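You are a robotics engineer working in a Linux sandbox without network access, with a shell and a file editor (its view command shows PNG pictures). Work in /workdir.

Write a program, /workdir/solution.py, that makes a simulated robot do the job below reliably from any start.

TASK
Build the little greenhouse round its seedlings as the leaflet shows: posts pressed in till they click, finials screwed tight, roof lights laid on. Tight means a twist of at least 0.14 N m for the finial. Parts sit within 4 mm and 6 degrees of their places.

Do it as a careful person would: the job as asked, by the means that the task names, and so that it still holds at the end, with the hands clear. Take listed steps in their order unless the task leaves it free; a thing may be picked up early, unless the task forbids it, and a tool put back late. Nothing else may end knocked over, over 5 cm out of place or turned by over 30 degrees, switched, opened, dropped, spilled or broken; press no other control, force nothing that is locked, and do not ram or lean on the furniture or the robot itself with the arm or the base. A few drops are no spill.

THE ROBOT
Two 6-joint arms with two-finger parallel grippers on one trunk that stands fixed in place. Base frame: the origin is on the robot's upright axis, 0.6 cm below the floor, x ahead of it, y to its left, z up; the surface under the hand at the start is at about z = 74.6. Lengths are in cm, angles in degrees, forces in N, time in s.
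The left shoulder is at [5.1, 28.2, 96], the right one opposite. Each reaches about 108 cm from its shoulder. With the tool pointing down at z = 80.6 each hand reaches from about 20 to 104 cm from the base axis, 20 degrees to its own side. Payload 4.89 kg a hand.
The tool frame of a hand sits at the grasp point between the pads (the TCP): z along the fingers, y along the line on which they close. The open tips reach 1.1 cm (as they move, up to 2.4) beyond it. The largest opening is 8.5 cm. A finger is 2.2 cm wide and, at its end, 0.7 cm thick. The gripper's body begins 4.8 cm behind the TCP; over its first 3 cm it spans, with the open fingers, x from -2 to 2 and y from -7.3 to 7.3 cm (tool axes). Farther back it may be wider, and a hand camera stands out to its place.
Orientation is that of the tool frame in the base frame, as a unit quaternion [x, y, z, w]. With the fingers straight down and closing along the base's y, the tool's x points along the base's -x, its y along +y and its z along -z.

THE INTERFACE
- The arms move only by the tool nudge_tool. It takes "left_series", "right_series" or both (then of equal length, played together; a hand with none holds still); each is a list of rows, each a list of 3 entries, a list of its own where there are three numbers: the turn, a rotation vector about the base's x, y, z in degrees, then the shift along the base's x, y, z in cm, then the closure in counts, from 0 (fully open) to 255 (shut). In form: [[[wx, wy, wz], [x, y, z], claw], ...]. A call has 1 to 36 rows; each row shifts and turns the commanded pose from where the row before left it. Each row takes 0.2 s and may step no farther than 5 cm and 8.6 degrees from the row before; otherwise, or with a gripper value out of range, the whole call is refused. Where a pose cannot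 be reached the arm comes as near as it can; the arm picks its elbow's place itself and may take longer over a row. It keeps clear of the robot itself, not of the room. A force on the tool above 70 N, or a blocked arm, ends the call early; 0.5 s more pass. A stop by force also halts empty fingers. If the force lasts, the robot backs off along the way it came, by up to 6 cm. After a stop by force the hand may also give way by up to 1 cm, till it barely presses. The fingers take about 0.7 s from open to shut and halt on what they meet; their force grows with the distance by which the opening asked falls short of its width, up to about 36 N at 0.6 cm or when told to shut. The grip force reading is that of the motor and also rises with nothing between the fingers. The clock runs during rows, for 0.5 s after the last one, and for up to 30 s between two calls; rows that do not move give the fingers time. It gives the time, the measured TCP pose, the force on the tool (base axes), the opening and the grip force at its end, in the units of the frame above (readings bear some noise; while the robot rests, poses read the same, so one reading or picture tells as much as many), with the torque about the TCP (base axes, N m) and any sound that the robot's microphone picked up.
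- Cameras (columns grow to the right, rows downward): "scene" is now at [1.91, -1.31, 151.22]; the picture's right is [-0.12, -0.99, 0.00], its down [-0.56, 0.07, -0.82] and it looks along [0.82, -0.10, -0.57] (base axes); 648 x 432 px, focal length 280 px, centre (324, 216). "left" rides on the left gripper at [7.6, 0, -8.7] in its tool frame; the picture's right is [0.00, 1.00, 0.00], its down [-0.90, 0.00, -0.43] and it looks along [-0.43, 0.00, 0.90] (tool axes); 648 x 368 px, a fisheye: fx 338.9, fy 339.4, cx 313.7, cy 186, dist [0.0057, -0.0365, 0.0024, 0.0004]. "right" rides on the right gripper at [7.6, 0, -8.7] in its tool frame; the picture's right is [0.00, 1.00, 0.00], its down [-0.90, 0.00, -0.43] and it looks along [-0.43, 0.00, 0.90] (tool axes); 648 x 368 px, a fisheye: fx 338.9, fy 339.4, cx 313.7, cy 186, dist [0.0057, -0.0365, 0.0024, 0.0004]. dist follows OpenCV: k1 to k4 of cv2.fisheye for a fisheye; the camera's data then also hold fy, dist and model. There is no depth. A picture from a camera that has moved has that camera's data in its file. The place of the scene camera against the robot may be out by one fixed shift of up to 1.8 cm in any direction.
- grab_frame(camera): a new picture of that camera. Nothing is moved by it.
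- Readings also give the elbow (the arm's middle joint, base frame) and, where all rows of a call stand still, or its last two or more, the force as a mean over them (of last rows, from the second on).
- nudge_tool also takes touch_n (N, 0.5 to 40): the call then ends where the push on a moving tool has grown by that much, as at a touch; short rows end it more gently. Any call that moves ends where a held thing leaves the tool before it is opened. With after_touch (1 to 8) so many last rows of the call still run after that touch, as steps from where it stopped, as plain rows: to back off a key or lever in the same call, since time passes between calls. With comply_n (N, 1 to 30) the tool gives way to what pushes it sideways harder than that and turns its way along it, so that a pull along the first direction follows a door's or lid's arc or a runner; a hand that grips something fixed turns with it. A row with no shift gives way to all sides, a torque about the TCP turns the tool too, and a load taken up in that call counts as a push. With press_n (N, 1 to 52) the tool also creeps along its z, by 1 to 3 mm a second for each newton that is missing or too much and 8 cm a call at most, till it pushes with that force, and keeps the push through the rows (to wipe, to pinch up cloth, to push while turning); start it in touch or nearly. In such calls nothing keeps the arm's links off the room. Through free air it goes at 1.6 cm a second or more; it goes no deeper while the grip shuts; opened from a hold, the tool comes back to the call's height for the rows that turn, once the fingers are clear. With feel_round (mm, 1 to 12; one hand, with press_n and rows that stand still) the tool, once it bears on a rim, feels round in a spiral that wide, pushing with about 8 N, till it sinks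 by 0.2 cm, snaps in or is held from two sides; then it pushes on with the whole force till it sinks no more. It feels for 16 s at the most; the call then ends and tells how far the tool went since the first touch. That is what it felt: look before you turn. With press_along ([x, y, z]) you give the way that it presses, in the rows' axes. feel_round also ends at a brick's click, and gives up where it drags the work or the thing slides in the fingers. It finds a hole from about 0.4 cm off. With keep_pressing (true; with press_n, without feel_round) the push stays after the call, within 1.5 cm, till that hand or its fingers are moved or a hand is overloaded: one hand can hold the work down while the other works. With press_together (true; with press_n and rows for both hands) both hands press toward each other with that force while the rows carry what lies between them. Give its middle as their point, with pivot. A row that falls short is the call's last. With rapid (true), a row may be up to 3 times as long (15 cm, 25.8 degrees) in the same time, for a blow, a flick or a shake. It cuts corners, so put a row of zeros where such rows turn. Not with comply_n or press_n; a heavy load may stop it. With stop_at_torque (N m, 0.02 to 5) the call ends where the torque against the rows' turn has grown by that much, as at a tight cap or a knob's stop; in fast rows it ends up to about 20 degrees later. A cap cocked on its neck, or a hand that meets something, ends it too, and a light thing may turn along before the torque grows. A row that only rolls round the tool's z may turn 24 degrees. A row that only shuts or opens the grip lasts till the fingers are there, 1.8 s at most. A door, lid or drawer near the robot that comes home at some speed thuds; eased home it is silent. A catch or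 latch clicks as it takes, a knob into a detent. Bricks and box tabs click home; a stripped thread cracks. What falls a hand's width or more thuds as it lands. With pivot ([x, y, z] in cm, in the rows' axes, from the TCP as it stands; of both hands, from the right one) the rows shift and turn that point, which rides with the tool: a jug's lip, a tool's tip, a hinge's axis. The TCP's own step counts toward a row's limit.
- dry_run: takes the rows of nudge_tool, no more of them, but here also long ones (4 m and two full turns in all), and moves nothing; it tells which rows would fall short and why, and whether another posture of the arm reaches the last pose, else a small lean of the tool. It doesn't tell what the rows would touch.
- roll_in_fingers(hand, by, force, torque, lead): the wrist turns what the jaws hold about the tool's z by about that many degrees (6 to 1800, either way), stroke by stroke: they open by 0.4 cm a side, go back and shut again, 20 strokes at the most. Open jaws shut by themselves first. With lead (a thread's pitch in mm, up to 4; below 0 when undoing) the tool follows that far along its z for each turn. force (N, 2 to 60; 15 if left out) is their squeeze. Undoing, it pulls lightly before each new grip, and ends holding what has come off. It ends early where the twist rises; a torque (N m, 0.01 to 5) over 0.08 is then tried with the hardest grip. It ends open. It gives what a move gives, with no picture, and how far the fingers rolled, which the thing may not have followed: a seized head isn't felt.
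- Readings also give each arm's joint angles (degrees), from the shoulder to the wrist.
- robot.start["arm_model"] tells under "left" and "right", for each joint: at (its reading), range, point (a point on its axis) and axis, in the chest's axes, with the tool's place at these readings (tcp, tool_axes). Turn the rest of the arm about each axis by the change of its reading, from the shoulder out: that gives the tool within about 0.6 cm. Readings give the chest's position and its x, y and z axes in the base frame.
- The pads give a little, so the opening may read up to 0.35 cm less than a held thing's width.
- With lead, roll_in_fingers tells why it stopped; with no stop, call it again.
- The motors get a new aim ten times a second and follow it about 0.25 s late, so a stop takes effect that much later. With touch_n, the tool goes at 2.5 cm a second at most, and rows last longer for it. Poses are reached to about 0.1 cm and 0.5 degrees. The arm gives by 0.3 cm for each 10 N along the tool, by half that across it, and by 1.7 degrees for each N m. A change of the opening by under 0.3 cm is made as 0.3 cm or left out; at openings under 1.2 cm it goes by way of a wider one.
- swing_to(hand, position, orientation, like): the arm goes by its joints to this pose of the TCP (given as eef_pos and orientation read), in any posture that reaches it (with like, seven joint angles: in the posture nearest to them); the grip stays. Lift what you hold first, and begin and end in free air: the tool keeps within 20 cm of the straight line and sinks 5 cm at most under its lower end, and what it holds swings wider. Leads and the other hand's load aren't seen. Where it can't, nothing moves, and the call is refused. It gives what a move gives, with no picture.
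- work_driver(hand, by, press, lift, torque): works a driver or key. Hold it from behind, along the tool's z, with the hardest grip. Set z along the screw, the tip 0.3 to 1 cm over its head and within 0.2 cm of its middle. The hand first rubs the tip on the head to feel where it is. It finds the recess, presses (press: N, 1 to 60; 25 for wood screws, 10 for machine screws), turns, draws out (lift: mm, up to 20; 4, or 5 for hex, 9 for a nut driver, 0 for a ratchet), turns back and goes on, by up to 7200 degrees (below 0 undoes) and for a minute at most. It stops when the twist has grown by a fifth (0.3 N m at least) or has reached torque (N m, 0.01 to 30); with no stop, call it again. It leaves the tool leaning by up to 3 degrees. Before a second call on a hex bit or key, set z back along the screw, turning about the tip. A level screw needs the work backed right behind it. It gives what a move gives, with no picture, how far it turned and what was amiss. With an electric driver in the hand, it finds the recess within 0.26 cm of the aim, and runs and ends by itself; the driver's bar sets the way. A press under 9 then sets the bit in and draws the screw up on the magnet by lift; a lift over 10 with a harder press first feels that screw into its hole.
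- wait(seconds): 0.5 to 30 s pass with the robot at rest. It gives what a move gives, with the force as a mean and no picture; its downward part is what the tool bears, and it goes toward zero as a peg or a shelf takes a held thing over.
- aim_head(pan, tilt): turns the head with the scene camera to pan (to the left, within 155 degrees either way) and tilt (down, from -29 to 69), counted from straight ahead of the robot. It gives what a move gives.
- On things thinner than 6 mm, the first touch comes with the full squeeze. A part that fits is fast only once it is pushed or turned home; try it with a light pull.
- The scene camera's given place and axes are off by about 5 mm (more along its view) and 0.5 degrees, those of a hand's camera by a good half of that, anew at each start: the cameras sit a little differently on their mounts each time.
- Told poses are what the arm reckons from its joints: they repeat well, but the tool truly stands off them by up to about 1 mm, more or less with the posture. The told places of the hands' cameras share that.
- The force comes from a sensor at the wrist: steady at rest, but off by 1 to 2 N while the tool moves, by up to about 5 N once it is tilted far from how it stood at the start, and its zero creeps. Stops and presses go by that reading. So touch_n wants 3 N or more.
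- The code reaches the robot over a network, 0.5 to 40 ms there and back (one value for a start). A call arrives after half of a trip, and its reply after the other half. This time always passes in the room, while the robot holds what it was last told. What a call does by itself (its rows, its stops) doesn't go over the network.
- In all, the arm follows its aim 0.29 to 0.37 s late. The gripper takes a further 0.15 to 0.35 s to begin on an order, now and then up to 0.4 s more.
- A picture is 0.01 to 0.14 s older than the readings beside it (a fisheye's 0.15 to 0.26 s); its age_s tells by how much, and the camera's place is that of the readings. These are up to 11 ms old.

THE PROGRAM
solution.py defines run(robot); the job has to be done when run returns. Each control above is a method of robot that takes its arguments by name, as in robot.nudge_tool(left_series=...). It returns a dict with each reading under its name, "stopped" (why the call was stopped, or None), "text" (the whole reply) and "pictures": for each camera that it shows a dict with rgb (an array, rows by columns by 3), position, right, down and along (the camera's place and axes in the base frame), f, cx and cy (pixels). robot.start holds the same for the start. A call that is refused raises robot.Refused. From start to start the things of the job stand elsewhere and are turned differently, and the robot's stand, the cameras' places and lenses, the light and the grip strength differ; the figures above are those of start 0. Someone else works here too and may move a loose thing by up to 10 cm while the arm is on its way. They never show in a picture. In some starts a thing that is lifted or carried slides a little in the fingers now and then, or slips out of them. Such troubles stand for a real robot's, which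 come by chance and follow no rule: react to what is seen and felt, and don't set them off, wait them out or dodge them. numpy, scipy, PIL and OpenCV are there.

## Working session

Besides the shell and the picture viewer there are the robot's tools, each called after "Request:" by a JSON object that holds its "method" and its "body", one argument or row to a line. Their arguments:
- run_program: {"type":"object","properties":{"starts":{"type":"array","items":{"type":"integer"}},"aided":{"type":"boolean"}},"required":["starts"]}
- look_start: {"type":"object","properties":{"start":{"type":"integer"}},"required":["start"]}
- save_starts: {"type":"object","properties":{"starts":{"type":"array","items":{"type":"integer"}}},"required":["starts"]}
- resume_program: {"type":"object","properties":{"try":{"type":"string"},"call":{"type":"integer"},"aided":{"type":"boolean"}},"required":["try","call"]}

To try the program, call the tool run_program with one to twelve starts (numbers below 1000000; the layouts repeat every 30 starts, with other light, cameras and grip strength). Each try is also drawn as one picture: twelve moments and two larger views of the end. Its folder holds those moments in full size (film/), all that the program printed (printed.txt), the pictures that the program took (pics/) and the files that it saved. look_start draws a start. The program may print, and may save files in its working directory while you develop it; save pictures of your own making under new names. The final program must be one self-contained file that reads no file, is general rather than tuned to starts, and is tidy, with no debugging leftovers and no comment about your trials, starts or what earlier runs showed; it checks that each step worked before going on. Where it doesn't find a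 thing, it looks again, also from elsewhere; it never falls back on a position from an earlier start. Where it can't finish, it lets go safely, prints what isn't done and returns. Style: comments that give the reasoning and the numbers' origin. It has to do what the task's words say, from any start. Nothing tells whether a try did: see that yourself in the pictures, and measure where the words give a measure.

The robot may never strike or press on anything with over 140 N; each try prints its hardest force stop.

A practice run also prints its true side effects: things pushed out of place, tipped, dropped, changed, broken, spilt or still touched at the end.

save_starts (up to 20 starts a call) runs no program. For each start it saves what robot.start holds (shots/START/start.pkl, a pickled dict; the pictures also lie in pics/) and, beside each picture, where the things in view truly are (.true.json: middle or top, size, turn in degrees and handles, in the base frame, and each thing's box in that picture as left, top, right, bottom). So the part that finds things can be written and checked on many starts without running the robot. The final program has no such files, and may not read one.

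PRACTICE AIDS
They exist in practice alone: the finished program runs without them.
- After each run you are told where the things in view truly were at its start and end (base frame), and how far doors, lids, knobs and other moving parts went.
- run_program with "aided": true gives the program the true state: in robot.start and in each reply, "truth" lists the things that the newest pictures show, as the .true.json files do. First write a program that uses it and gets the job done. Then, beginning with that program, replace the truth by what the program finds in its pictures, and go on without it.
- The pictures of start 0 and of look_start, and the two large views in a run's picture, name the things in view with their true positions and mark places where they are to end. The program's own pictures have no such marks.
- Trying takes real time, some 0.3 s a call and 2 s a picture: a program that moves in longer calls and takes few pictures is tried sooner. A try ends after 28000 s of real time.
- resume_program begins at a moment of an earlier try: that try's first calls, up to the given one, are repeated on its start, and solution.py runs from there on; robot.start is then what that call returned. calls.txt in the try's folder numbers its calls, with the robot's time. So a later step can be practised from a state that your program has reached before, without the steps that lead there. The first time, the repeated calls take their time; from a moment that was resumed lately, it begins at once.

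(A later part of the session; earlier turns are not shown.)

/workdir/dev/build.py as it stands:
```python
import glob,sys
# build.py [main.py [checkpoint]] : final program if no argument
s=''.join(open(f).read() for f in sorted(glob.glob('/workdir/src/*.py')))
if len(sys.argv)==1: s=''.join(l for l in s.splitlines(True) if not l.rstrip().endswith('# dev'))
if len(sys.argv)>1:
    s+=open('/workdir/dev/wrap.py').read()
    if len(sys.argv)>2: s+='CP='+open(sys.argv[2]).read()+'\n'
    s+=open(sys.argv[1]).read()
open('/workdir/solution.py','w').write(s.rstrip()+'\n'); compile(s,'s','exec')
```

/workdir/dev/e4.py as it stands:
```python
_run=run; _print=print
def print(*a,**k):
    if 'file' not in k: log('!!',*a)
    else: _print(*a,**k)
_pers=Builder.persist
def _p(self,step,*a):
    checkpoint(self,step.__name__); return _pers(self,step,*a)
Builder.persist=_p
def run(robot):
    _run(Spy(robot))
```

```bash
cd /workdir && cat src/70_job.py | grep -v '# dev$' | sed -n '341,$p'
```

```text
        pads = here @ upright(z=1.3)        # about where they pinch
        pads[:3, 0] = unit(np.cross(pads[:3, 1], (0, 0, 1)))
        pads[:3, 2] = np.cross(pads[:3, 0], pads[:3, 1])
        sag, sags = (0.01, ()) if gauged else (0.12, (0.35, 0.7, 1.05, 1.4))
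        play = 0.1, 0.04, sag, 0.15, part.kind != 'finial', 0.15     # a finial has to stay on the tool's axis
        if 'pane' in part.kind:
            part.T, play, sags = pivoted(part, view, pads), (0, 0.04, 0, 0.15, 0, 0), ()
        seen = self.scene.follow(part, [view], play, pads, sags)
        if not self.scene.follow(self.house, [view], self.play_of(self.house)):
            # Close up, the play between the roof's parts can spoil the match.
            hand.move(within_reach(hand.side, raised(here, 12)))
            self.track(self.house, [hand.look()])
            hand.move(here, step=2)
        return seen

    def insert(self, hand, place):
        """Lowers the held part into its place, till it is felt to have gone all the way."""
        part = hand.load
        entry, pane = HANDLING[part.kind].entry, 'pane' in part.kind
        gauged = part.kind not in ('pot', 'roof light')                 # these two have play to spare
        # A finial's thread takes it 0.6 above home; pots and panes slide the last bit by their own weight.
        rest = 0.77 if part.kind == 'finial' else 0.6 if pane or part.kind == 'pot' else 0.3
        way_in = unit(place[:3, 2] + (0, 0, 1))                         # a roof light has to pass the beam
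        foot = part.shape.corners[part.shape.corners[:, 2] < 0.1]

        def goal(height, lean=np.eye(4)):
            return within_reach(hand.side, self.house.T @ pose(height * way_in) @ place @ lean @ inv(part.local))

        def height():
            return (part.T - self.house.T @ place)[2, 3]

        def askew(shift):
            """A pane is held with its hind corner raised, so that only the one that is seen can touch."""
            return dipped(part.kind, shift, 0.8) if pane else np.eye(4)

        self.travel(hand, goal(entry + 3, askew(-0.8)))
        for _ in range(3):
            seen = self.measure(hand)
            if gauged:
                # The camera looks along the way that parts slide in the fingers. So the part is first stood
                # on the rim beside its place: that tells how low it hangs, and how far it has to go.
                beside = upright(y=0.68) @ askew(0)     # a post's top is solid from 0.3 to 0.9 off its axis
                hand.move(goal(entry + 2.8, beside), step=1.5)
                if hand.feel(goal(entry - 1.2, beside)):
                    part.T = raised(part.T, entry + beside[2, 3] - height())
                    hand.grip = part.local
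            if gauged or seen:
                # A gable would hide both its posts from the camera if it were right over them.
                hand.move(goal(entry + 0.6, upright(y=2.4 * (part.kind == 'gable')) @ askew(-0.17)), step=1.5)
            if not self.measure(hand, gauged):
                raise Trouble(f'the {part.kind} has slid in the fingers')
            hand.settle(goal(entry + 0.4, askew(-0.17)), apply(part.local, foot))
            if pane:
                # A pane has 1 mm of play along its length. So the corner that is seen dips into its groove
                # with room to spare, and is pushed lightly home there before the other one comes down.
                if not hand.feel(goal(entry - 0.4, askew(-0.17))) or height() < entry + 0.25:
                    hand.move(goal(entry - 0.4, askew(0.1)))
                    hand.feel(goal(entry - 0.5, upright(0.1)))
                    if not hand.feel(goal(entry - 0.8)) or not hand.feel(goal(entry - 1.4)):
                        hand.feel(goal(0.5), 0.5, 8)
            elif not hand.feel(goal(entry - 0.6)):
                hand.feel(goal(-0.5))
            # A firmer push gets past chamfers and friction; failing that, the hand feels round for the way in.
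            # A pane that stands on a post would only pivot in the fingers.
            for _ in range(0 if pane and height() > entry - 1.4 else 3):
                before = height()
                if before > 0.3:
                    hand.feel(goal(-0.8), 0.3, 10)
                if before - height() < 0.15:
                    break
            if height() > rest and not pane:
                hand.feel_in(entry)
            # A finial has the benefit of the doubt: if its thread has caught, lifting it would take the roof off.
            if height() < rest + 0.3 * (not gauged or part.kind == 'finial'):
                return
            hand.move(goal(entry + 1), goal(entry + 3, askew(-0.8)), step=1.5)
        raise Trouble(f'the {part.kind} does not go in')

    def press_home(self, hand):
        """Presses no harder than it takes; a push fit may want anything up to about 40 N."""
        for force in (22, 32, 40):
            if 'snap' not in hand.sounds and not hand.feel(raised(hand.T, -3.5), 0.25, force):
                break       # it gives way in the fingers
        if 'snap' not in hand.sounds:
            hand.move(within_reach(hand.side, raised(hand.T, APPROACH)), step=1)
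            raise Trouble('the post does not click')

    def screw_tight(self, hand):
        """The thread has six turns of 1 mm, so a twist that rises before five are done means a jam."""
        part, start, turns = hand.load, hand.T, 0
        hand.load = None    # the fingers open between the strokes
        for _ in range(6):
            # 0.2 N m leaves the wrist sensor's error of 0.03 well above the 0.14 asked for.
            reply = hand.order('roll_in_fingers', hand=hand.name, by=800, force=20, torque=0.2, lead=1)
            turns += reply['fingers rolled'] / 360
            tight = 'torque asked for' in str(reply['stopped'])
            if hand.width < 1.6:    # the bare stud is 0.6 cm thick
                hand.open_to(3)
                hand.load, hand.origin = part, None
                raise Trouble('the finial has fallen off')
            hand.ask_for(hand.width)
            if tight:
                break
            hand.settle(raised(start, 0.15 - 0.1 * min(turns, 6)), within=0.08)
        done = tight and turns > 5
        if not done:
            # It is undone by count, since a pull to test whether it is off would lift the loose gable with it.
            for _ in range(2):
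                hand.order('roll_in_fingers', hand=hand.name, by=-180 * (min(turns, 6) + 0.5), force=30)
            hand.settle(start, within=0.08)
            hand.open_to(0)
        hand.load = part
        if not done:
            raise Trouble('the finial does not screw tight')

    def inspect(self, hand, part, place):
        """Looks from the side, where a part that rides up at one end shows it; in doubt, from more sides."""
        views = []
        for offset in ((0, 15 * hand.side, 0), (-12, 0, 0), (0, -15 * hand.side, 0)):
            part.local = place
            views.append(self.look_at(part.middle + offset, 27, hand.name))
            self.scene.follow(self.house, views, self.play_of(self.house))
            seen = self.scene.follow(part, views, (0.05, 0.05, 0.15, 0.5, 1, 0.3), part.T)
            off = apply(part.local, part.shape.corners) - apply(place, part.shape.corners)
            # A pot can only ride up on its seat's rim, 1.2 cm high; other parts even on a gable's lip, 0.65 cm high.
            ledge = 1.2 if part.kind == 'pot' else 0.65
            if seen and norm(off.mean(0)) < 0.56 * ledge and norm(off, axis=1).max() < 0.92 * ledge:
                part.local = place
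                return
        part.attach(None)
        self.lost = part
        raise Trouble(f'the {part.kind} does not sit right')

    def install(self, kind, place):
        """Fills a place with the handiest part; one that has fallen, or sits badly there, comes first."""
        def best():
            goal, parts = self.house.T @ place, self.stock(kind)
            astray = [part for part in parts if part.toppled or norm((part.T - goal)[:2, 3]) < 2.5]
            return min(((Carry(self.scene, part, part.T, goal, building=True, busy=self.busy), part)
                        for part in astray or parts), key=lambda pair: pair[0].cost)

        carry, part = best()
        for _ in range(6):      # to make room round it, to turn it, to stand it up, and to bring it nearer
            if carry.cost == np.inf and not part.parent:
                first = first_to_move(self.scene, part)
                places = [place] if first is part else STEPS[first.kind]
                self.set_aside(first, self.house.T, places, footprint(self.scene, [self.house]))
                carry, part = best()
        if carry.cost == np.inf:
            self.lost = part
            raise Trouble(f'the {kind} cannot be brought to its place')
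        hand = self.pick_up(part, carry)
        hand.sounds = ''
        self.insert(hand, place @ carry.put_turn)
        if kind == 'post':
            self.press_home(hand)
        if kind == 'finial':
            self.screw_tight(hand)
        self.let_go(hand, self.house)
        part.local = place
        if kind not in ('post', 'finial'):
            self.inspect(hand, part, place)

    def build(self):
        self.persist(self.survey)
        self.persist(self.place_plinth)
        for kind, places in self.to_do.items():
            if kind == 'post':
                self.clear_site()
            if kind != 'pot':
                # The far places come first: nothing is in front of them yet, and the rack may still be turned.
                places.sort(key=lambda place: -norm((self.house.T @ place)[:3, 3] - arm_base(1)))
            while places:
                if 'pane' in kind:
                    self.persist(self.place_rack, kind, np.array(places))
                self.persist(self.install, kind, places[0])
                del places[0]

    def finish(self):
        """Puts down what a hand may still hold, and takes the hands clear."""
        hand = self.hands[self.busy]
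        with contextlib.suppress(Trouble):
            self.recover()
        with contextlib.suppress(Trouble):
            if hand.load:
                hand.feel(raised(hand.T, -30), 0.5)
                self.let_go(hand)
        with contextlib.suppress(Trouble):
            self.park(hand)


def run(robot):
    builder = Builder(robot)
    try:
        builder.build()
        print('The greenhouse is built.')
    except GivenUp as trouble:
        left = ', '.join(f'{len(places)} x {kind}' for kind, places in builder.to_do.items() if places)
        print(f'Not finished, since {trouble}. Still to be fitted: {left}.')
    builder.finish()
```

```bash
cd /workdir && python dev/build.py dev/e4.py && wc -l solution.py
```

```text
1908 solution.py
```

Request:
{"method": "run_program", "body": {
  "starts": [341,342,343,344,345,346,347,348,349,360,361,366],
  "aided": true
}}

```text
start 341: the program ran to its end; ended at 1340 s after 600 calls; force stops 0; side effects: none; picture: runs/038_start341/film.png
truly, at the start (base frame, cm): greenhouse plinth middle [92.7, -2.6, 76.0], turned 93.0 degrees; potted seedling middle [68.9, -24.7, 77.9], turned -177.0 degrees; potted seedling middle [76.9, 3.7, 77.9], turned 40.0 degrees; potted seedling middle [66.5, -31.4, 77.9], turned 180.0 degrees; potted seedling middle [77.8, -36.6, 77.9], turned -41.0 degrees; potted seedling middle [72.8, -17.6, 77.9], turned -118.0 degrees; long pane middle [98.0, 26.8, 80.3], turned -96.0 degrees; short pane middle [89.0, 27.8, 80.3], turned -96.0 degrees; long pane middle [93.5, 27.3, 80.3], turned -96.0 degrees; short pane middle [84.5, 28.3, 80.3], turned -96.0 degrees; gable middle [65.3, 30.9, 78.0], turned -12.0 degrees; roof light middle [86.2, -30.1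, 76.2], turned -91.0 degrees; gable middle [71.9, 31.6, 78.0], turned -3.0 degrees; roof light middle [102.5, -28.2, 76.2], turned -102.0 degrees; ridge beam middle [68.3, 9.2, 75.3], turned 102.0 degrees; corner post middle [77.5, 37.2, 81.4], turned -89.0 degrees
truly, at the end (base frame, cm): greenhouse plinth middle [77.6, 3.4, 76.0], turned 79.0 degrees; potted seedling middle [73.8, -1.9, 79.1], turned 172.0 degrees; potted seedling middle [76.1, 9.9, 79.1], turned 29.0 degrees; potted seedling middle [81.6, 8.7, 79.1], turned -146.0 degrees; potted seedling middle [79.3, -3.0, 79.1], turned -83.0 degrees; potted seedling middle [77.7, 3.4, 79.1], turned -114.0 degrees; long pane middle [71.5, 4.7, 82.1], turned -101.0 degrees; short pane middle [75.8, -6.2, 82.1], turned 169.0 degrees; long pane middle [83.8, 2.2, 82.1], turned -101.0 degrees; short pane middle [79.5, 13.0, 82.1], turned 169.0 degrees; gable middle [75.7, -6.2, 90.4], turned -101.0 degrees; roof light middle [72.8, 4.4, 90.6], turned -101.0 degrees; gable middle [79.5, 13.0, 90.4], turned -102.0 degrees; roof light middle [82.5, 2.4, 90.6], turned -101.0 degrees; ridge beam middle [77.7, 3.4, 92.4], turned -101.0 degrees; corner post middle [85.7, 11.8, 82.0], turned 169.0 degrees

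start 342: the program ran to its end; ended at 1314 s after 616 calls; force stops 0; side effects: none; picture: runs/038_start342/film.png
truly, at the start (base frame, cm): greenhouse plinth middle [82.0, 2.1, 75.5], turned -175.0 degrees; potted seedling middle [71.8, -25.6, 77.4], turned 34.0 degrees; potted seedling middle [93.5, -17.2, 77.4], turned -71.0 degrees; potted seedling middle [69.6, -50.0, 77.4], turned 75.0 degrees; potted seedling middle [80.8, -11.7, 77.4], turned 52.0 degrees; potted seedling middle [64.4, -23.6, 77.4], turned -10.0 degrees; long pane middle [96.8, 22.1, 79.9], turned -97.0 degrees; short pane middle [87.9, 23.2, 79.9], turned -97.0 degrees; long pane middle [92.4, 22.7, 79.9], turned -97.0 degrees; short pane middle [83.4, 23.8, 79.9], turned -97.0 degrees; gable middle [64.6, 14.9, 77.6], turned 4.0 degrees; roof light middle [83.8, -33.4, 75.7], turned -96.0 degrees; gable middle [69.1, 23.0, 77.6], turned 11.0 degrees; roof light middle [96.3, -33.3, 75.7], turned -99.0 degrees; ridge beam middle [66.7, -7.0, 74.8], turned -86.0 degrees; corner post middle [75.5, 34.9, 80.9], turned -88.0 degrees
truly, at the end (base frame, cm): greenhouse plinth middle [75.8, -1.7, 75.5], turned -100.0 degrees; potted seedling middle [75.9, -1.7, 78.6], turned 54.0 degrees; potted seedling middle [74.1, 4.7, 78.6], turned 54.0 degrees; potted seedling middle [72.1, -7.0, 78.6], turned 110.0 degrees; potted seedling middle [79.5, 3.8, 78.6], turned 57.0 degrees; potted seedling middle [77.4, -8.0, 78.6], turned -50.0 degrees; long pane middle [69.6, -0.5, 81.7], turned -100.0 degrees; short pane middle [74.1, -11.3, 81.7], turned -10.0 degrees; long pane middle [82.0, -2.7, 81.7], turned -100.0 degrees; short pane middle [77.5, 8.0, 81.7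], turned -10.0 degrees; gable middle [77.4, 8.0, 90.0], turned 79.0 degrees; roof light middle [80.7, -2.4, 90.2], turned -100.0 degrees; gable middle [74.1, -11.3, 90.0], turned 80.0 degrees; roof light middle [70.9, -0.7, 90.2], turned 80.0 degrees; ridge beam middle [75.8, -1.7, 92.0], turned -99.0 degrees; corner post middle [67.9, -10.2, 81.5], turned 170.0 degrees

start 343: the program ran to its end; ended at 1214 s after 546 calls; force stops 0; side effects: none; picture: runs/038_start343/film.png
truly, at the start (base frame, cm): greenhouse plinth middle [82.8, -14.2, 75.2], turned -4.0 degrees; potted seedling middle [80.6, -33.3, 77.1], turned 127.0 degrees; potted seedling middle [66.0, -35.6, 77.1], turned -40.0 degrees; potted seedling middle [69.8, -53.1, 77.1], turned -9.0 degrees; potted seedling middle [58.3, -38.0, 77.1], turned 12.0 degrees; potted seedling middle [66.1, -44.8, 77.1], turned 132.0 degrees; long pane middle [98.7, 11.9, 79.5], turned -91.0 degrees; short pane middle [89.7, 12.2, 79.5], turned -91.0 degrees; long pane middle [94.2, 12.0, 79.5], turned -91.0 degrees; short pane middle [85.2, 12.3, 79.5], turned -91.0 degrees; gable middle [73.0, 13.9, 77.3], turned 171.0 degrees; roof light middle [77.8, -48.9, 75.4], turned 83.0 degrees; gable middle [87.1, 28.0, 77.3], turned 94.0 degrees; roof light middle [95.0, -49.7, 75.4], turned 27.0 degrees; ridge beam middle [61.4, -13.5, 74.5], turned -100.0 degrees; corner post middle [78.4, 15.7, 80.6], turned -95.0 degrees
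truly, at the end (base frame, cm): greenhouse plinth middle [78.7, -16.1, 75.2], turned -18.0 degrees; potted seedling middle [85.3, -15.3, 78.3], turned 136.0 degrees; potted seedling middle [72.1, -16.8, 78.3], turned 2.0 degrees; potted seedling middle [73.9, -11.5, 78.3], turned -12.0 degrees; potted seedling middle [83.6, -20.7, 78.3], turned -51.0 degrees; potted seedling middle [78.7, -16.0, 78.3], turned 159.0 degrees; long pane middle [80.6, -10.1, 81.3], turned -18.0 degrees; short pane middle [69.3, -13.0, 81.3], turned -108.0 degrees; long pane middle [76.7, -22.0, 81.3], turned -18.0 degrees; short pane middle [88.0, -19.1, 81.3], turned -108.0 degrees; gable middle [88.0, -19.1, 89.7], turned 161.0 degrees; roof light middle [77.2, -20.8, 89.9], turned 162.0 degrees; gable middle [69.4, -13.0, 89.7], turned -18.0 degrees; roof light middle [80.3, -11.3, 89.9], turned 162.0 degrees; ridge beam middle [78.7, -16.1, 91.7], turned -18.0 degrees; corner post middle [71.3, -7.0, 81.2], turned -108.0 degrees

start 344: the program ran to its end; ended at 1190 s after 549 calls; force stops 0; side effects: none; picture: runs/038_start344/film.png
truly, at the start (base frame, cm): greenhouse plinth middle [80.1, 5.1, 75.1], turned 110.0 degrees; potted seedling middle [74.6, -14.6, 77.0], turned -178.0 degrees; potted seedling middle [68.7, -19.7, 77.0], turned 10.0 degrees; potted seedling middle [68.0, -28.6, 77.0], turned -15.0 degrees; potted seedling middle [67.6, -43.2, 77.0], turned 177.0 degrees; potted seedling middle [92.8, -14.4, 77.0], turned -93.0 degrees; long pane middle [95.4, 33.1, 79.4], turned -88.0 degrees; short pane middle [86.4, 32.7, 79.4], turned -88.0 degrees; long pane middle [90.9, 32.9, 79.4], turned -88.0 degrees; short pane middle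 [81.9, 32.5, 79.4], turned -88.0 degrees; gable middle [60.8, 42.0, 77.2], turned -1.0 degrees; roof light middle [83.6, -23.6, 75.3], turned -82.0 degrees; gable middle [65.7, 30.9, 77.2], turned 7.0 degrees; roof light middle [95.3, -29.6, 75.3], turned 92.0 degrees; ridge beam middle [63.6, 4.6, 74.4], turned -78.0 degrees; corner post middle [74.9, 40.1, 80.5], turned -87.0 degrees
truly, at the end (base frame, cm): greenhouse plinth middle [78.1, 7.1, 75.1], turned 96.0 degrees; potted seedling middle [81.5, 1.5, 78.2], turned -172.0 degrees; potted seedling middle [78.2, 7.1, 78.2], turned 2.0 degrees; potted seedling middle [76.0, 0.8, 78.2], turned 8.0 degrees; potted seedling middle [80.3, 13.4, 78.2], turned -132.0 degrees; potted seedling middle [74.6, 12.8, 78.2], turned -115.0 degrees; long pane middle [71.9, 6.5, 81.2], turned -84.0 degrees; short pane middle [79.2, -2.7, 81.2], turned -174.0 degrees; long pane middle [84.4, 7.8, 81.2], turned -84.0 degrees; short pane middle [77.1, 16.8, 81.2], turned -174.0 degrees; gable middle [79.2, -2.6, 89.6], turned 96.0 degrees; roof light middle [73.1, 6.7, 89.7], turned -84.0 degrees; gable middle [77.0, 16.8, 89.6], turned 96.0 degrees; roof light middle [83.0, 7.7, 89.7], turned 96.0 degrees; ridge beam middle [78.1, 7.1, 91.5], turned -83.0 degrees; corner post middle [72.9, -3.3, 81.1], turned -174.0 degrees

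start 345: the program ran to its end; ended at 1290 s after 551 calls; force stops 0; side effects: none; picture: runs/038_start345/film.png
truly, at the start (base frame, cm): greenhouse plinth middle [87.0, -7.1, 75.8], turned -177.0 degrees; potted seedling middle [102.0, -49.2, 77.7], turned -2.0 degrees; potted seedling middle [75.0, -31.6, 77.7], turned -59.0 degrees; potted seedling middle [84.2, -55.8, 77.7], turned 101.0 degrees; potted seedling middle [78.2, -23.2, 77.7], turned 165.0 degrees; potted seedling middle [75.8, -52.8, 77.7], turned -65.0 degrees; long pane middle [96.1, 20.9, 80.1], turned -88.0 degrees; short pane middle [87.1, 20.5, 80.1], turned -88.0 degrees; long pane middle [91.6, 20.7, 80.1], turned -88.0 degrees; short pane middle [82.6, 20.3, 80.1], turned -88.0 degrees; gable middle [65.5, 15.0, 77.9], turned 3.0 degrees; roof light middle [85.2, -40.3, 76.0], turned -79.0 degrees; gable middle [70.1, 19.7, 77.9], turned 3.0 degrees; roof light middle [100.3, -31.4, 76.0], turned -82.0 degrees; ridge beam middle [64.4, -13.9, 75.1], turned -80.0 degrees; corner post middle [74.5, 25.6, 81.2], turned -84.0 degrees
truly, at the end (base frame, cm): greenhouse plinth middle [73.1, -5.3, 75.8], turned -177.0 degrees; potted seedling middle [78.8, -2.1, 78.9], turned 63.0 degrees; potted seedling middle [67.0, -2.8, 78.9], turned -115.0 degrees; potted seedling middle [79.2, -7.8, 78.9], turned 149.0 degrees; potted seedling middle [67.3, -8.4, 78.9], turned 167.0 degrees; potted seedling middle [73.1, -5.2, 78.9], turned -32.0 degrees; long pane middle [72.7, 1.0, 81.9], turned 3.0 degrees; short pane middle [82.8, -4.8, 81.9], turned -87.0 degrees; long pane middle [73.4, -11.6, 81.9], turned 3.0 degrees; short pane middle [63.2, -5.8,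 81.9], turned -87.0 degrees; gable middle [82.9, -4.7, 90.3], turned 3.0 degrees; roof light middle [73.1, -10.2, 90.4], turned 3.0 degrees; gable middle [63.3, -5.8, 90.3], turned 3.0 degrees; roof light middle [72.8, -0.3, 90.4], turned 3.0 degrees; ridge beam middle [73.0, -5.2, 92.2], turned -177.0 degrees; corner post middle [62.9, 0.5, 81.8], turned -86.0 degrees

start 346: the program ran to its end; ended at 1115 s after 477 calls; force stops 0; side effects: none; picture: runs/038_start346/film.png
truly, at the start (base frame, cm): greenhouse plinth middle [80.6, 12.5, 74.2], turned -82.0 degrees; potted seedling middle [97.6, 4.3, 76.1], turned 14.0 degrees; potted seedling middle [76.0, -10.0, 76.1], turned 147.0 degrees; potted seedling middle [69.7, -23.4, 76.1], turned -24.0 degrees; potted seedling middle [82.3, -39.8, 76.1], turned 68.0 degrees; potted seedling middle [66.8, -13.0, 76.1], turned -50.0 degrees; long pane middle [94.6, 36.2, 78.6], turned -88.0 degrees; short pane middle [85.6, 35.8, 78.6], turned -88.0 degrees; long pane middle [90.1, 36.0, 78.6], turned -88.0 degrees; short pane middle [81.1, 35.6, 78.6], turned -88.0 degrees; gable middle [61.9, 41.3, 76.3], turned 8.0 degrees; roof light middle [87.4, -19.4, 74.4], turned -87.0 degrees; gable middle [66.9, 37.2, 76.3], turned 6.0 degrees; roof light middle [106.0, -16.3, 74.4], turned -167.0 degrees; ridge beam middle [63.3, 9.9, 73.5], turned 86.0 degrees; corner post middle [71.1, 45.0, 79.6], turned -79.0 degrees
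truly, at the end (base frame, cm): greenhouse plinth middle [80.5, 12.6, 74.2], turned -82.0 degrees; potted seedling middle [76.8, 18.1, 77.3], turned 24.0 degrees; potted seedling middle [84.2, 7.0, 77.3], turned 155.0 degrees; potted seedling middle [78.6, 6.2, 77.3], turned -121.0 degrees; potted seedling middle [82.4, 18.9, 77.3], turned 120.0 degrees; potted seedling middle [80.6, 12.7, 77.3], turned -26.0 degrees; long pane middle [74.2, 11.7, 80.4], turned -82.0 degrees; short pane middle [79.0, 22.3, 80.4], turned -172.0 degrees; long pane middle [86.7, 13.5, 80.4], turned 98.0 degrees; short pane middle [81.9, 2.9, 80.4], turned -171.0 degrees; gable middle [82.0, 2.9, 88.7], turned 99.0 degrees; roof light middle [85.4, 13.2, 88.9], turned -81.0 degrees; gable middle [79.0, 22.3, 88.7], turned -82.0 degrees; roof light middle [75.6, 11.7, 88.9], turned -81.0 degrees; ridge beam middle [80.5, 12.6, 90.7], turned 99.0 degrees; corner post middle [75.7, 2.0, 80.2], turned -171.0 degrees

start 347: the program ran to its end; ended at 1371 s after 612 calls; force stops 0; side effects: none; picture: runs/038_start347/film.png
truly, at the start (base frame, cm): greenhouse plinth middle [86.5, -23.3, 75.4], turned -114.0 degrees; potted seedling middle [68.1, -50.7, 77.3], turned -26.0 degrees; potted seedling middle [70.3, -60.4, 77.3], turned -167.0 degrees; potted seedling middle [68.9, -42.8, 77.3], turned 100.0 degrees; potted seedling middle [59.9, -22.0, 77.3], turned -83.0 degrees; potted seedling middle [63.0, -62.0, 77.3], turned -36.0 degrees; long pane middle [99.1, 2.8, 79.7], turned -97.0 degrees; short pane middle [90.2, 3.8, 79.7], turned -97.0 degrees; long pane middle [94.7, 3.3, 79.7], turned -97.0 degrees; short pane middle [85.7, 4.4, 79.7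], turned -97.0 degrees; gable middle [81.4, 20.8, 77.5], turned -91.0 degrees; roof light middle [81.2, -51.3, 75.6], turned -93.0 degrees; gable middle [71.0, -1.6, 77.5], turned -3.0 degrees; roof light middle [95.4, -60.4, 75.6], turned 62.0 degrees; ridge beam middle [65.1, -20.4, 74.7], turned -93.0 degrees; corner post middle [78.5, 14.1, 80.8], turned -98.0 degrees
truly, at the end (base frame, cm): greenhouse plinth middle [80.5, -18.7, 75.4], turned -40.0 degrees; potted seedling middle [77.7, -12.8, 78.5], turned -22.0 degrees; potted seedling middle [80.5, -18.7, 78.5], turned -133.0 degrees; potted seedling middle [74.1, -17.0, 78.5], turned 135.0 degrees; potted seedling middle [83.3, -24.7, 78.5], turned -16.0 degrees; potted seedling middle [87.0, -20.4, 78.5], turned -3.0 degrees; long pane middle [84.5, -13.8, 81.5], turned 140.0 degrees; short pane middle [72.9, -12.5, 81.5], turned 50.0 degrees; long pane middle [76.4, -23.5, 81.5], turned 140.0 degrees; short pane middle [88.0, -25.0, 81.5], turned -130.0 degrees; gable middle [72.9, -12.4, 89.9], turned -40.0 degrees; roof light middle [83.7, -14.9, 90.1], turned -40.0 degrees; gable middle [88.1, -25.0, 89.9], turned -40.0 degrees; roof light middle [77.4, -22.6, 90.1], turned -40.0 degrees; ridge beam middle [80.5, -18.7, 91.9], turned 140.0 degrees; corner post middle [68.9, -17.3, 81.4], turned -130.0 degrees

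start 348: the program ran to its end; ended at 1158 s after 530 calls; force stops 0; side effects: none; picture: runs/038_start348/film.png
truly, at the start (base frame, cm): greenhouse plinth middle [81.7, -10.8, 74.8], turned -82.0 degrees; potted seedling middle [100.0, -33.4, 76.7], turned -70.0 degrees; potted seedling middle [96.8, -20.8, 76.7], turned 61.0 degrees; potted seedling middle [76.3, -29.8, 76.7], turned -93.0 degrees; potted seedling middle [76.9, -42.0, 76.7], turned -21.0 degrees; potted seedling middle [66.6, -33.0, 76.7], turned -70.0 degrees; long pane middle [98.4, 20.2, 79.1], turned -96.0 degrees; short pane middle [89.5, 21.1, 79.1], turned -96.0 degrees; long pane middle [93.9, 20.6, 79.1], turned -96.0 degrees; short pane middle [85.0, 21.5, 79.1], turned -96.0 degrees; gable middle [65.1, 17.7, 76.8], turned -12.0 degrees; roof light middle [85.0, -40.2, 75.0], turned -88.0 degrees; gable middle [71.0, 19.4, 76.8], turned 3.0 degrees; roof light middle [98.4, -54.1, 75.0], turned 92.0 degrees; ridge beam middle [67.8, -17.4, 74.1], turned -91.0 degrees; corner post middle [76.2, 23.2, 80.2], turned -85.0 degrees
truly, at the end (base frame, cm): greenhouse plinth middle [72.1, -8.9, 74.8], turned -82.0 degrees; potted seedling middle [68.6, -3.3, 77.9], turned 88.0 degrees; potted seedling middle [74.0, -2.6, 77.9], turned 84.0 degrees; potted seedling middle [72.2, -8.9, 77.9], turned -69.0 degrees; potted seedling middle [75.8, -14.5, 77.9], turned -31.0 degrees; potted seedling middle [70.3, -15.2, 77.9], turned -46.0 degrees; long pane middle [65.9, -9.7, 80.9], turned -83.0 degrees; short pane middle [73.4, -18.6, 80.9], turned 8.0 degrees; long pane middle [78.4, -8.0, 80.9], turned -82.0 degrees; short pane middle [70.9, 0.8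, 80.9], turned 8.0 degrees; gable middle [73.4, -18.6, 89.3], turned -82.0 degrees; roof light middle [77.1, -8.3, 89.4], turned -83.0 degrees; gable middle [70.9, 0.8, 89.3], turned -83.0 degrees; roof light middle [67.2, -9.6, 89.4], turned -83.0 degrees; ridge beam middle [72.1, -8.9, 91.2], turned -83.0 degrees; corner post middle [64.6, 0.0, 80.8], turned -83.0 degrees

start 349: the program ran to its end; ended at 1250 s after 544 calls; force stops 0; side effects: none; picture: runs/038_start349/film.png
truly, at the start (base frame, cm): greenhouse plinth middle [86.5, -3.0, 75.5], turned 18.0 degrees; potted seedling middle [69.3, -23.5, 77.4], turned 98.0 degrees; potted seedling middle [77.9, -32.4, 77.4], turned -56.0 degrees; potted seedling middle [66.4, -31.1, 77.4], turned 44.0 degrees; potted seedling middle [88.4, -44.9, 77.4], turned -106.0 degrees; potted seedling middle [75.0, -41.4, 77.4], turned -98.0 degrees; long pane middle [98.0, 29.8, 79.8], turned -95.0 degrees; short pane middle [89.1, 30.6, 79.8], turned -95.0 degrees; long pane middle [93.6, 30.2, 79.8], turned -95.0 degrees; short pane middle [84.6, 31.0, 79.8], turned -95.0 degrees; gable middle [66.6, 19.7, 77.6], turned -8.0 degrees; roof light middle [88.0, -29.5, 75.7], turned -87.0 degrees; gable middle [71.2, 27.3, 77.6], turned 3.0 degrees; roof light middle [101.2, -28.7, 75.7], turned -73.0 degrees; ridge beam middle [67.1, -4.9, 74.8], turned -85.0 degrees; corner post middle [76.1, 37.2, 80.9], turned -90.0 degrees
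truly, at the end (base frame, cm): greenhouse plinth middle [76.6, 1.0, 75.5], turned 48.0 degrees; potted seedling middle [78.6, 7.4, 78.6], turned -155.0 degrees; potted seedling middle [76.7, 1.1, 78.6], turned -38.0 degrees; potted seedling middle [82.8, 3.6, 78.6], turned 48.0 degrees; potted seedling middle [70.6, -1.6, 78.6], turned -118.0 degrees; potted seedling middle [74.8, -5.3, 78.6], turned -36.0 degrees; long pane middle [72.0, 5.3, 81.6], turned 48.0 degrees; short pane middle [83.2, 8.3, 81.6], turned -42.0 degrees; long pane middle [81.3, -3.2, 81.6], turned 48.0 degrees; short pane middle [70.0, -6.2, 81.6], turned -42.0 degrees; gable middle [83.1, 8.3, 90.0], turned -132.0 degrees; roof light middle [80.3, -2.2, 90.1], turned -132.0 degrees; gable middle [70.1, -6.2, 90.0], turned 48.0 degrees; roof light middle [72.9, 4.4, 90.1], turned 48.0 degrees; ridge beam middle [76.6, 1.0, 91.9], turned -132.0 degrees; corner post middle [78.5, 12.5, 81.5], turned 138.0 degrees

start 360: the program ran to its end; ended at 1222 s after 554 calls; force stops 0; side effects: none; picture: runs/038_start360/film.png
truly, at the start (base frame, cm): greenhouse plinth middle [82.2, -7.6, 75.9], turned -176.0 degrees; potted seedling middle [64.5, -14.6, 77.8], turned -169.0 degrees; potted seedling middle [71.3, -30.1, 77.8], turned 173.0 degrees; potted seedling middle [69.9, -44.1, 77.8], turned 88.0 degrees; potted seedling middle [62.9, -32.9, 77.8], turned -105.0 degrees; potted seedling middle [62.9, -41.1, 77.8], turned -147.0 degrees; long pane middle [97.9, 24.9, 80.3], turned -90.0 degrees; short pane middle [88.9, 25.0, 80.3], turned -90.0 degrees; long pane middle [93.4, 24.9, 80.3], turned -90.0 degrees; short pane middle [84.4, 25.0, 80.3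], turned -90.0 degrees; gable middle [92.0, 44.0, 78.0], turned -122.0 degrees; roof light middle [80.8, -30.9, 76.1], turned 86.0 degrees; gable middle [64.6, 28.0, 78.0], turned 150.0 degrees; roof light middle [98.3, -32.9, 76.1], turned 177.0 degrees; ridge beam middle [66.1, 5.2, 75.2], turned -97.0 degrees; corner post middle [73.7, 30.5, 81.3], turned -85.0 degrees
truly, at the end (base frame, cm): greenhouse plinth middle [72.3, -3.8, 75.9], turned -116.0 degrees; potted seedling middle [72.5, 2.8, 79.0], turned -61.0 degrees; potted seedling middle [72.3, -10.4, 79.0], turned -125.0 degrees; potted seedling middle [72.3, -3.8, 79.0], turned 121.0 degrees; potted seedling middle [77.5, 0.3, 79.0], turned -85.0 degrees; potted seedling middle [67.2, -8.0, 79.0], turned -98.0 degrees; long pane middle [66.7, -1.1, 82.1], turned 64.0 degrees; short pane middle [68.0, -12.6, 82.1], turned -26.0 degrees; long pane middle [78.0, -6.5, 82.1], turned -116.0 degrees; short pane middle [76.6, 5.0, 82.1], turned -26.0 degrees; gable middle [68.1, -12.6, 90.4], turned -116.0 degrees; roof light middle [76.8, -5.9, 90.6], turned 64.0 degrees; gable middle [76.6, 5.0, 90.4], turned 64.0 degrees; roof light middle [67.9, -1.6, 90.6], turned -116.0 degrees; ridge beam middle [72.3, -3.8, 92.4], turned 64.0 degrees; corner post middle [71.0, 7.8, 82.0], turned -116.0 degrees

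start 361: the program ran to its end; ended at 1277 s after 575 calls; force stops 0; side effects: none; picture: runs/038_start361/film.png
truly, at the start (base frame, cm): greenhouse plinth middle [81.3, 4.5, 74.2], turned 79.0 degrees; potted seedling middle [74.7, -31.5, 76.1], turned 81.0 degrees; potted seedling middle [107.3, -26.4, 76.1], turned 137.0 degrees; potted seedling middle [66.3, -29.9, 76.1], turned -126.0 degrees; potted seedling middle [69.4, -21.8, 76.1], turned -159.0 degrees; potted seedling middle [78.9, -40.1, 76.1], turned 88.0 degrees; long pane middle [97.6, 33.7, 78.6], turned -84.0 degrees; short pane middle [88.6, 32.7, 78.6], turned -84.0 degrees; long pane middle [93.1, 33.2, 78.6], turned -84.0 degrees; short pane middle [84.2, 32.2, 78.6], turned -84.0 degrees; gable middle [89.1, 46.1, 76.3], turned -82.0 degrees; roof light middle [85.8, -27.7, 74.4], turned -88.0 degrees; gable middle [61.9, 9.2, 76.3], turned 10.0 degrees; roof light middle [94.5, -24.2, 74.4], turned -90.0 degrees; ridge beam middle [66.9, 0.2, 73.5], turned -88.0 degrees; corner post middle [74.1, 36.9, 79.6], turned -90.0 degrees
truly, at the end (base frame, cm): greenhouse plinth middle [79.3, 6.5, 74.2], turned 94.0 degrees; potted seedling middle [76.9, 0.4, 77.3], turned 100.0 degrees; potted seedling middle [76.1, 12.3, 77.3], turned 127.0 degrees; potted seedling middle [82.5, 0.8, 77.3], turned -150.0 degrees; potted seedling middle [79.3, 6.6, 77.3], turned -139.0 degrees; potted seedling middle [81.6, 12.7, 77.3], turned 136.0 degrees; long pane middle [73.0, 6.1, 80.4], turned -86.0 degrees; short pane middle [80.0, -3.2, 80.4], turned 4.0 degrees; long pane middle [85.6, 6.9, 80.4], turned -86.0 degrees; short pane middle [78.5, 16.3, 80.4],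 turned 4.0 degrees; gable middle [79.9, -3.2, 88.7], turned -86.0 degrees; roof light middle [74.3, 6.2, 88.9], turned -86.0 degrees; gable middle [78.6, 16.3, 88.7], turned 94.0 degrees; roof light middle [84.2, 6.9, 88.9], turned -86.0 degrees; ridge beam middle [79.3, 6.5, 90.7], turned -86.0 degrees; corner post middle [86.2, -2.8, 80.3], turned -177.0 degrees

start 366: the program ran to its end; ended at 1274 s after 560 calls; force stops 0; side effects: none; picture: runs/038_start366/film.png
truly, at the start (base frame, cm): greenhouse plinth middle [81.5, -10.7, 75.8], turned 63.0 degrees; potted seedling middle [73.0, -29.9, 77.7], turned -97.0 degrees; potted seedling middle [75.0, -37.4, 77.7], turned -55.0 degrees; potted seedling middle [75.3, -48.3, 77.7], turned -10.0 degrees; potted seedling middle [75.4, -57.0, 77.7], turned -3.0 degrees; potted seedling middle [66.6, -36.9, 77.7], turned 90.0 degrees; long pane middle [96.2, 20.2, 80.1], turned -100.0 degrees; short pane middle [87.3, 21.7, 80.1], turned -100.0 degrees; long pane middle [91.7, 20.9, 80.1], turned -100.0 degrees; short pane middle [82.8, 22.5, 80.1], turned -100.0 degrees; gable middle [64.3, 29.6, 77.9], turned 180.0 degrees; roof light middle [83.2, -38.3, 76.0], turned -90.0 degrees; gable middle [68.9, 21.4, 77.9], turned -6.0 degrees; roof light middle [92.1, -39.3, 76.0], turned -89.0 degrees; ridge beam middle [61.9, -7.1, 75.1], turned -96.0 degrees; corner post middle [75.5, 25.3, 81.2], turned -94.0 degrees
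truly, at the end (base frame, cm): greenhouse plinth middle [71.8, -6.8, 75.8], turned 78.0 degrees; potted seedling middle [70.4, -0.3, 78.9], turned 11.0 degrees; potted seedling middle [75.8, -1.5, 78.9], turned -8.0 degrees; potted seedling middle [67.8, -12.1, 78.9], turned 22.0 degrees; potted seedling middle [73.3, -13.3, 78.9], turned 2.0 degrees; potted seedling middle [71.8, -6.8, 78.9], turned 122.0 degrees; long pane middle [65.7, -5.5, 81.9], turned -102.0 degrees; short pane middle [69.8, -16.3, 81.9], turned -12.0 degrees; long pane middle [77.9, -8.1, 81.9], turned -102.0 degrees; short pane middle [73.8, 2.8, 81.9], turned -12.0 degrees; gable middle [69.8, -16.4, 90.3], turned 78.0 degrees; roof light middle [76.7, -7.8, 90.5], turned -102.0 degrees; gable middle [73.8, 2.8, 90.3], turned -102.0 degrees; roof light middle [66.9, -5.8, 90.5], turned -102.0 degrees; ridge beam middle [71.8, -6.7, 92.3], turned -102.0 degrees; corner post middle [67.7, 4.1, 81.8], turned -102.0 degrees
```

```bash
cd /workdir && python dev/sum.py 038; ls runs/038_start341 runs/038_start341/film; df -h . | tail -1
```

```text
341 431:feel_round gable 0.78 | 466:arm meets something on its way to beam | 2171T | 2144T | 599:BUILT
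342 32:beam has slipped out | 163:relook pot | 2125T | 2155T | 557:roof light has moved | 581:roof light is not where it was | 615:BUILT
343 148:relook pot | 2168T | 2153T | 545:BUILT
344 361:gable has slipped out | 378:gable has slipped out | 405:feel_round gable 0.76 | 2135T | 2165T | 548:BUILT
345 2171T | 2155T | 550:BUILT
346 2148T | 2153T | 476:BUILT
347 320:long pane does not go in | 325:feel_round long pane 10.77 | 2169T | 2184T | 611:BUILT
348 2146T | 2176T | 529:BUILT
349 395:feel_round gable 0.85 | 2162T | 2133T | 543:BUILT
360 436:feel_round gable 0.82 | 2162T | 2173T | 553:BUILT
361 353:short pane has slipped out | 2136T | 2162T | 548:roof light has slid in fingers | 574:BUILT
366 141:pot is not where it was | 422:feel_round gable 0.84 | 2123T | 2153T | 559:BUILT
pot        gauge 0.00..0.00..0.00 final -0.39..-0.01..0.08 []
post       gauge -0.23..-0.10..0.03 final 0.01..0.13..0.16 []
long pane  gauge -0.32..-0.05..0.46 final -0.08..0.04..10.77 [('-0.32', '347', 284), ('0.46', '347', 300)]
short pane gauge -0.09..0.01..0.09 final -0.06..-0.00..0.11 []
gable      gauge -0.06..0.05..0.54 final -0.07..-0.00..0.29 [('0.54', '342', 443)]
beam       gauge -0.52..0.03..0.14 final 0.02..0.08..0.18 [('-0.52', '347', 510)]
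finial     gauge -0.59..-0.20..-0.09 final 0.60..0.68..0.71 [('-0.59', '341', 514), ('-0.45', '344', 471), ('-0.43', '345', 500), ('-0.56', '361', 480)]
roof light gauge 0.00..0.00..0.00 final -0.07..0.01..0.18 []
runs/038_start341:
calls.pkl
calls.txt
cp_0.txt
cp_111.txt
cp_130.txt
cp_149.txt
cp_170.txt
cp_184.txt
cp_204.txt
cp_22.txt
cp_228.txt
cp_250.txt
cp_271.txt
cp_287.txt
cp_315.txt
cp_343.txt
cp_359.txt
cp_37.txt
cp_385.txt
cp_413.txt
cp_437.txt
cp_458.txt
cp_502.txt
cp_527.txt
cp_554.txt
cp_579.txt
cp_70.txt
cp_92.txt
film
film.png
fits.pkl
log.txt
pics
printed.txt
solution.py

runs/038_start341/film:
00_0s.png
01_63s.png
02_99s.png
03_147s.png
04_213s.png
05_306s.png
06_377s.png
07_520s.png
08_722s.png
09_942s.png
10_1145s.png
11_1340s.png
/dev/vda        252G   19G   63G  23% /
```

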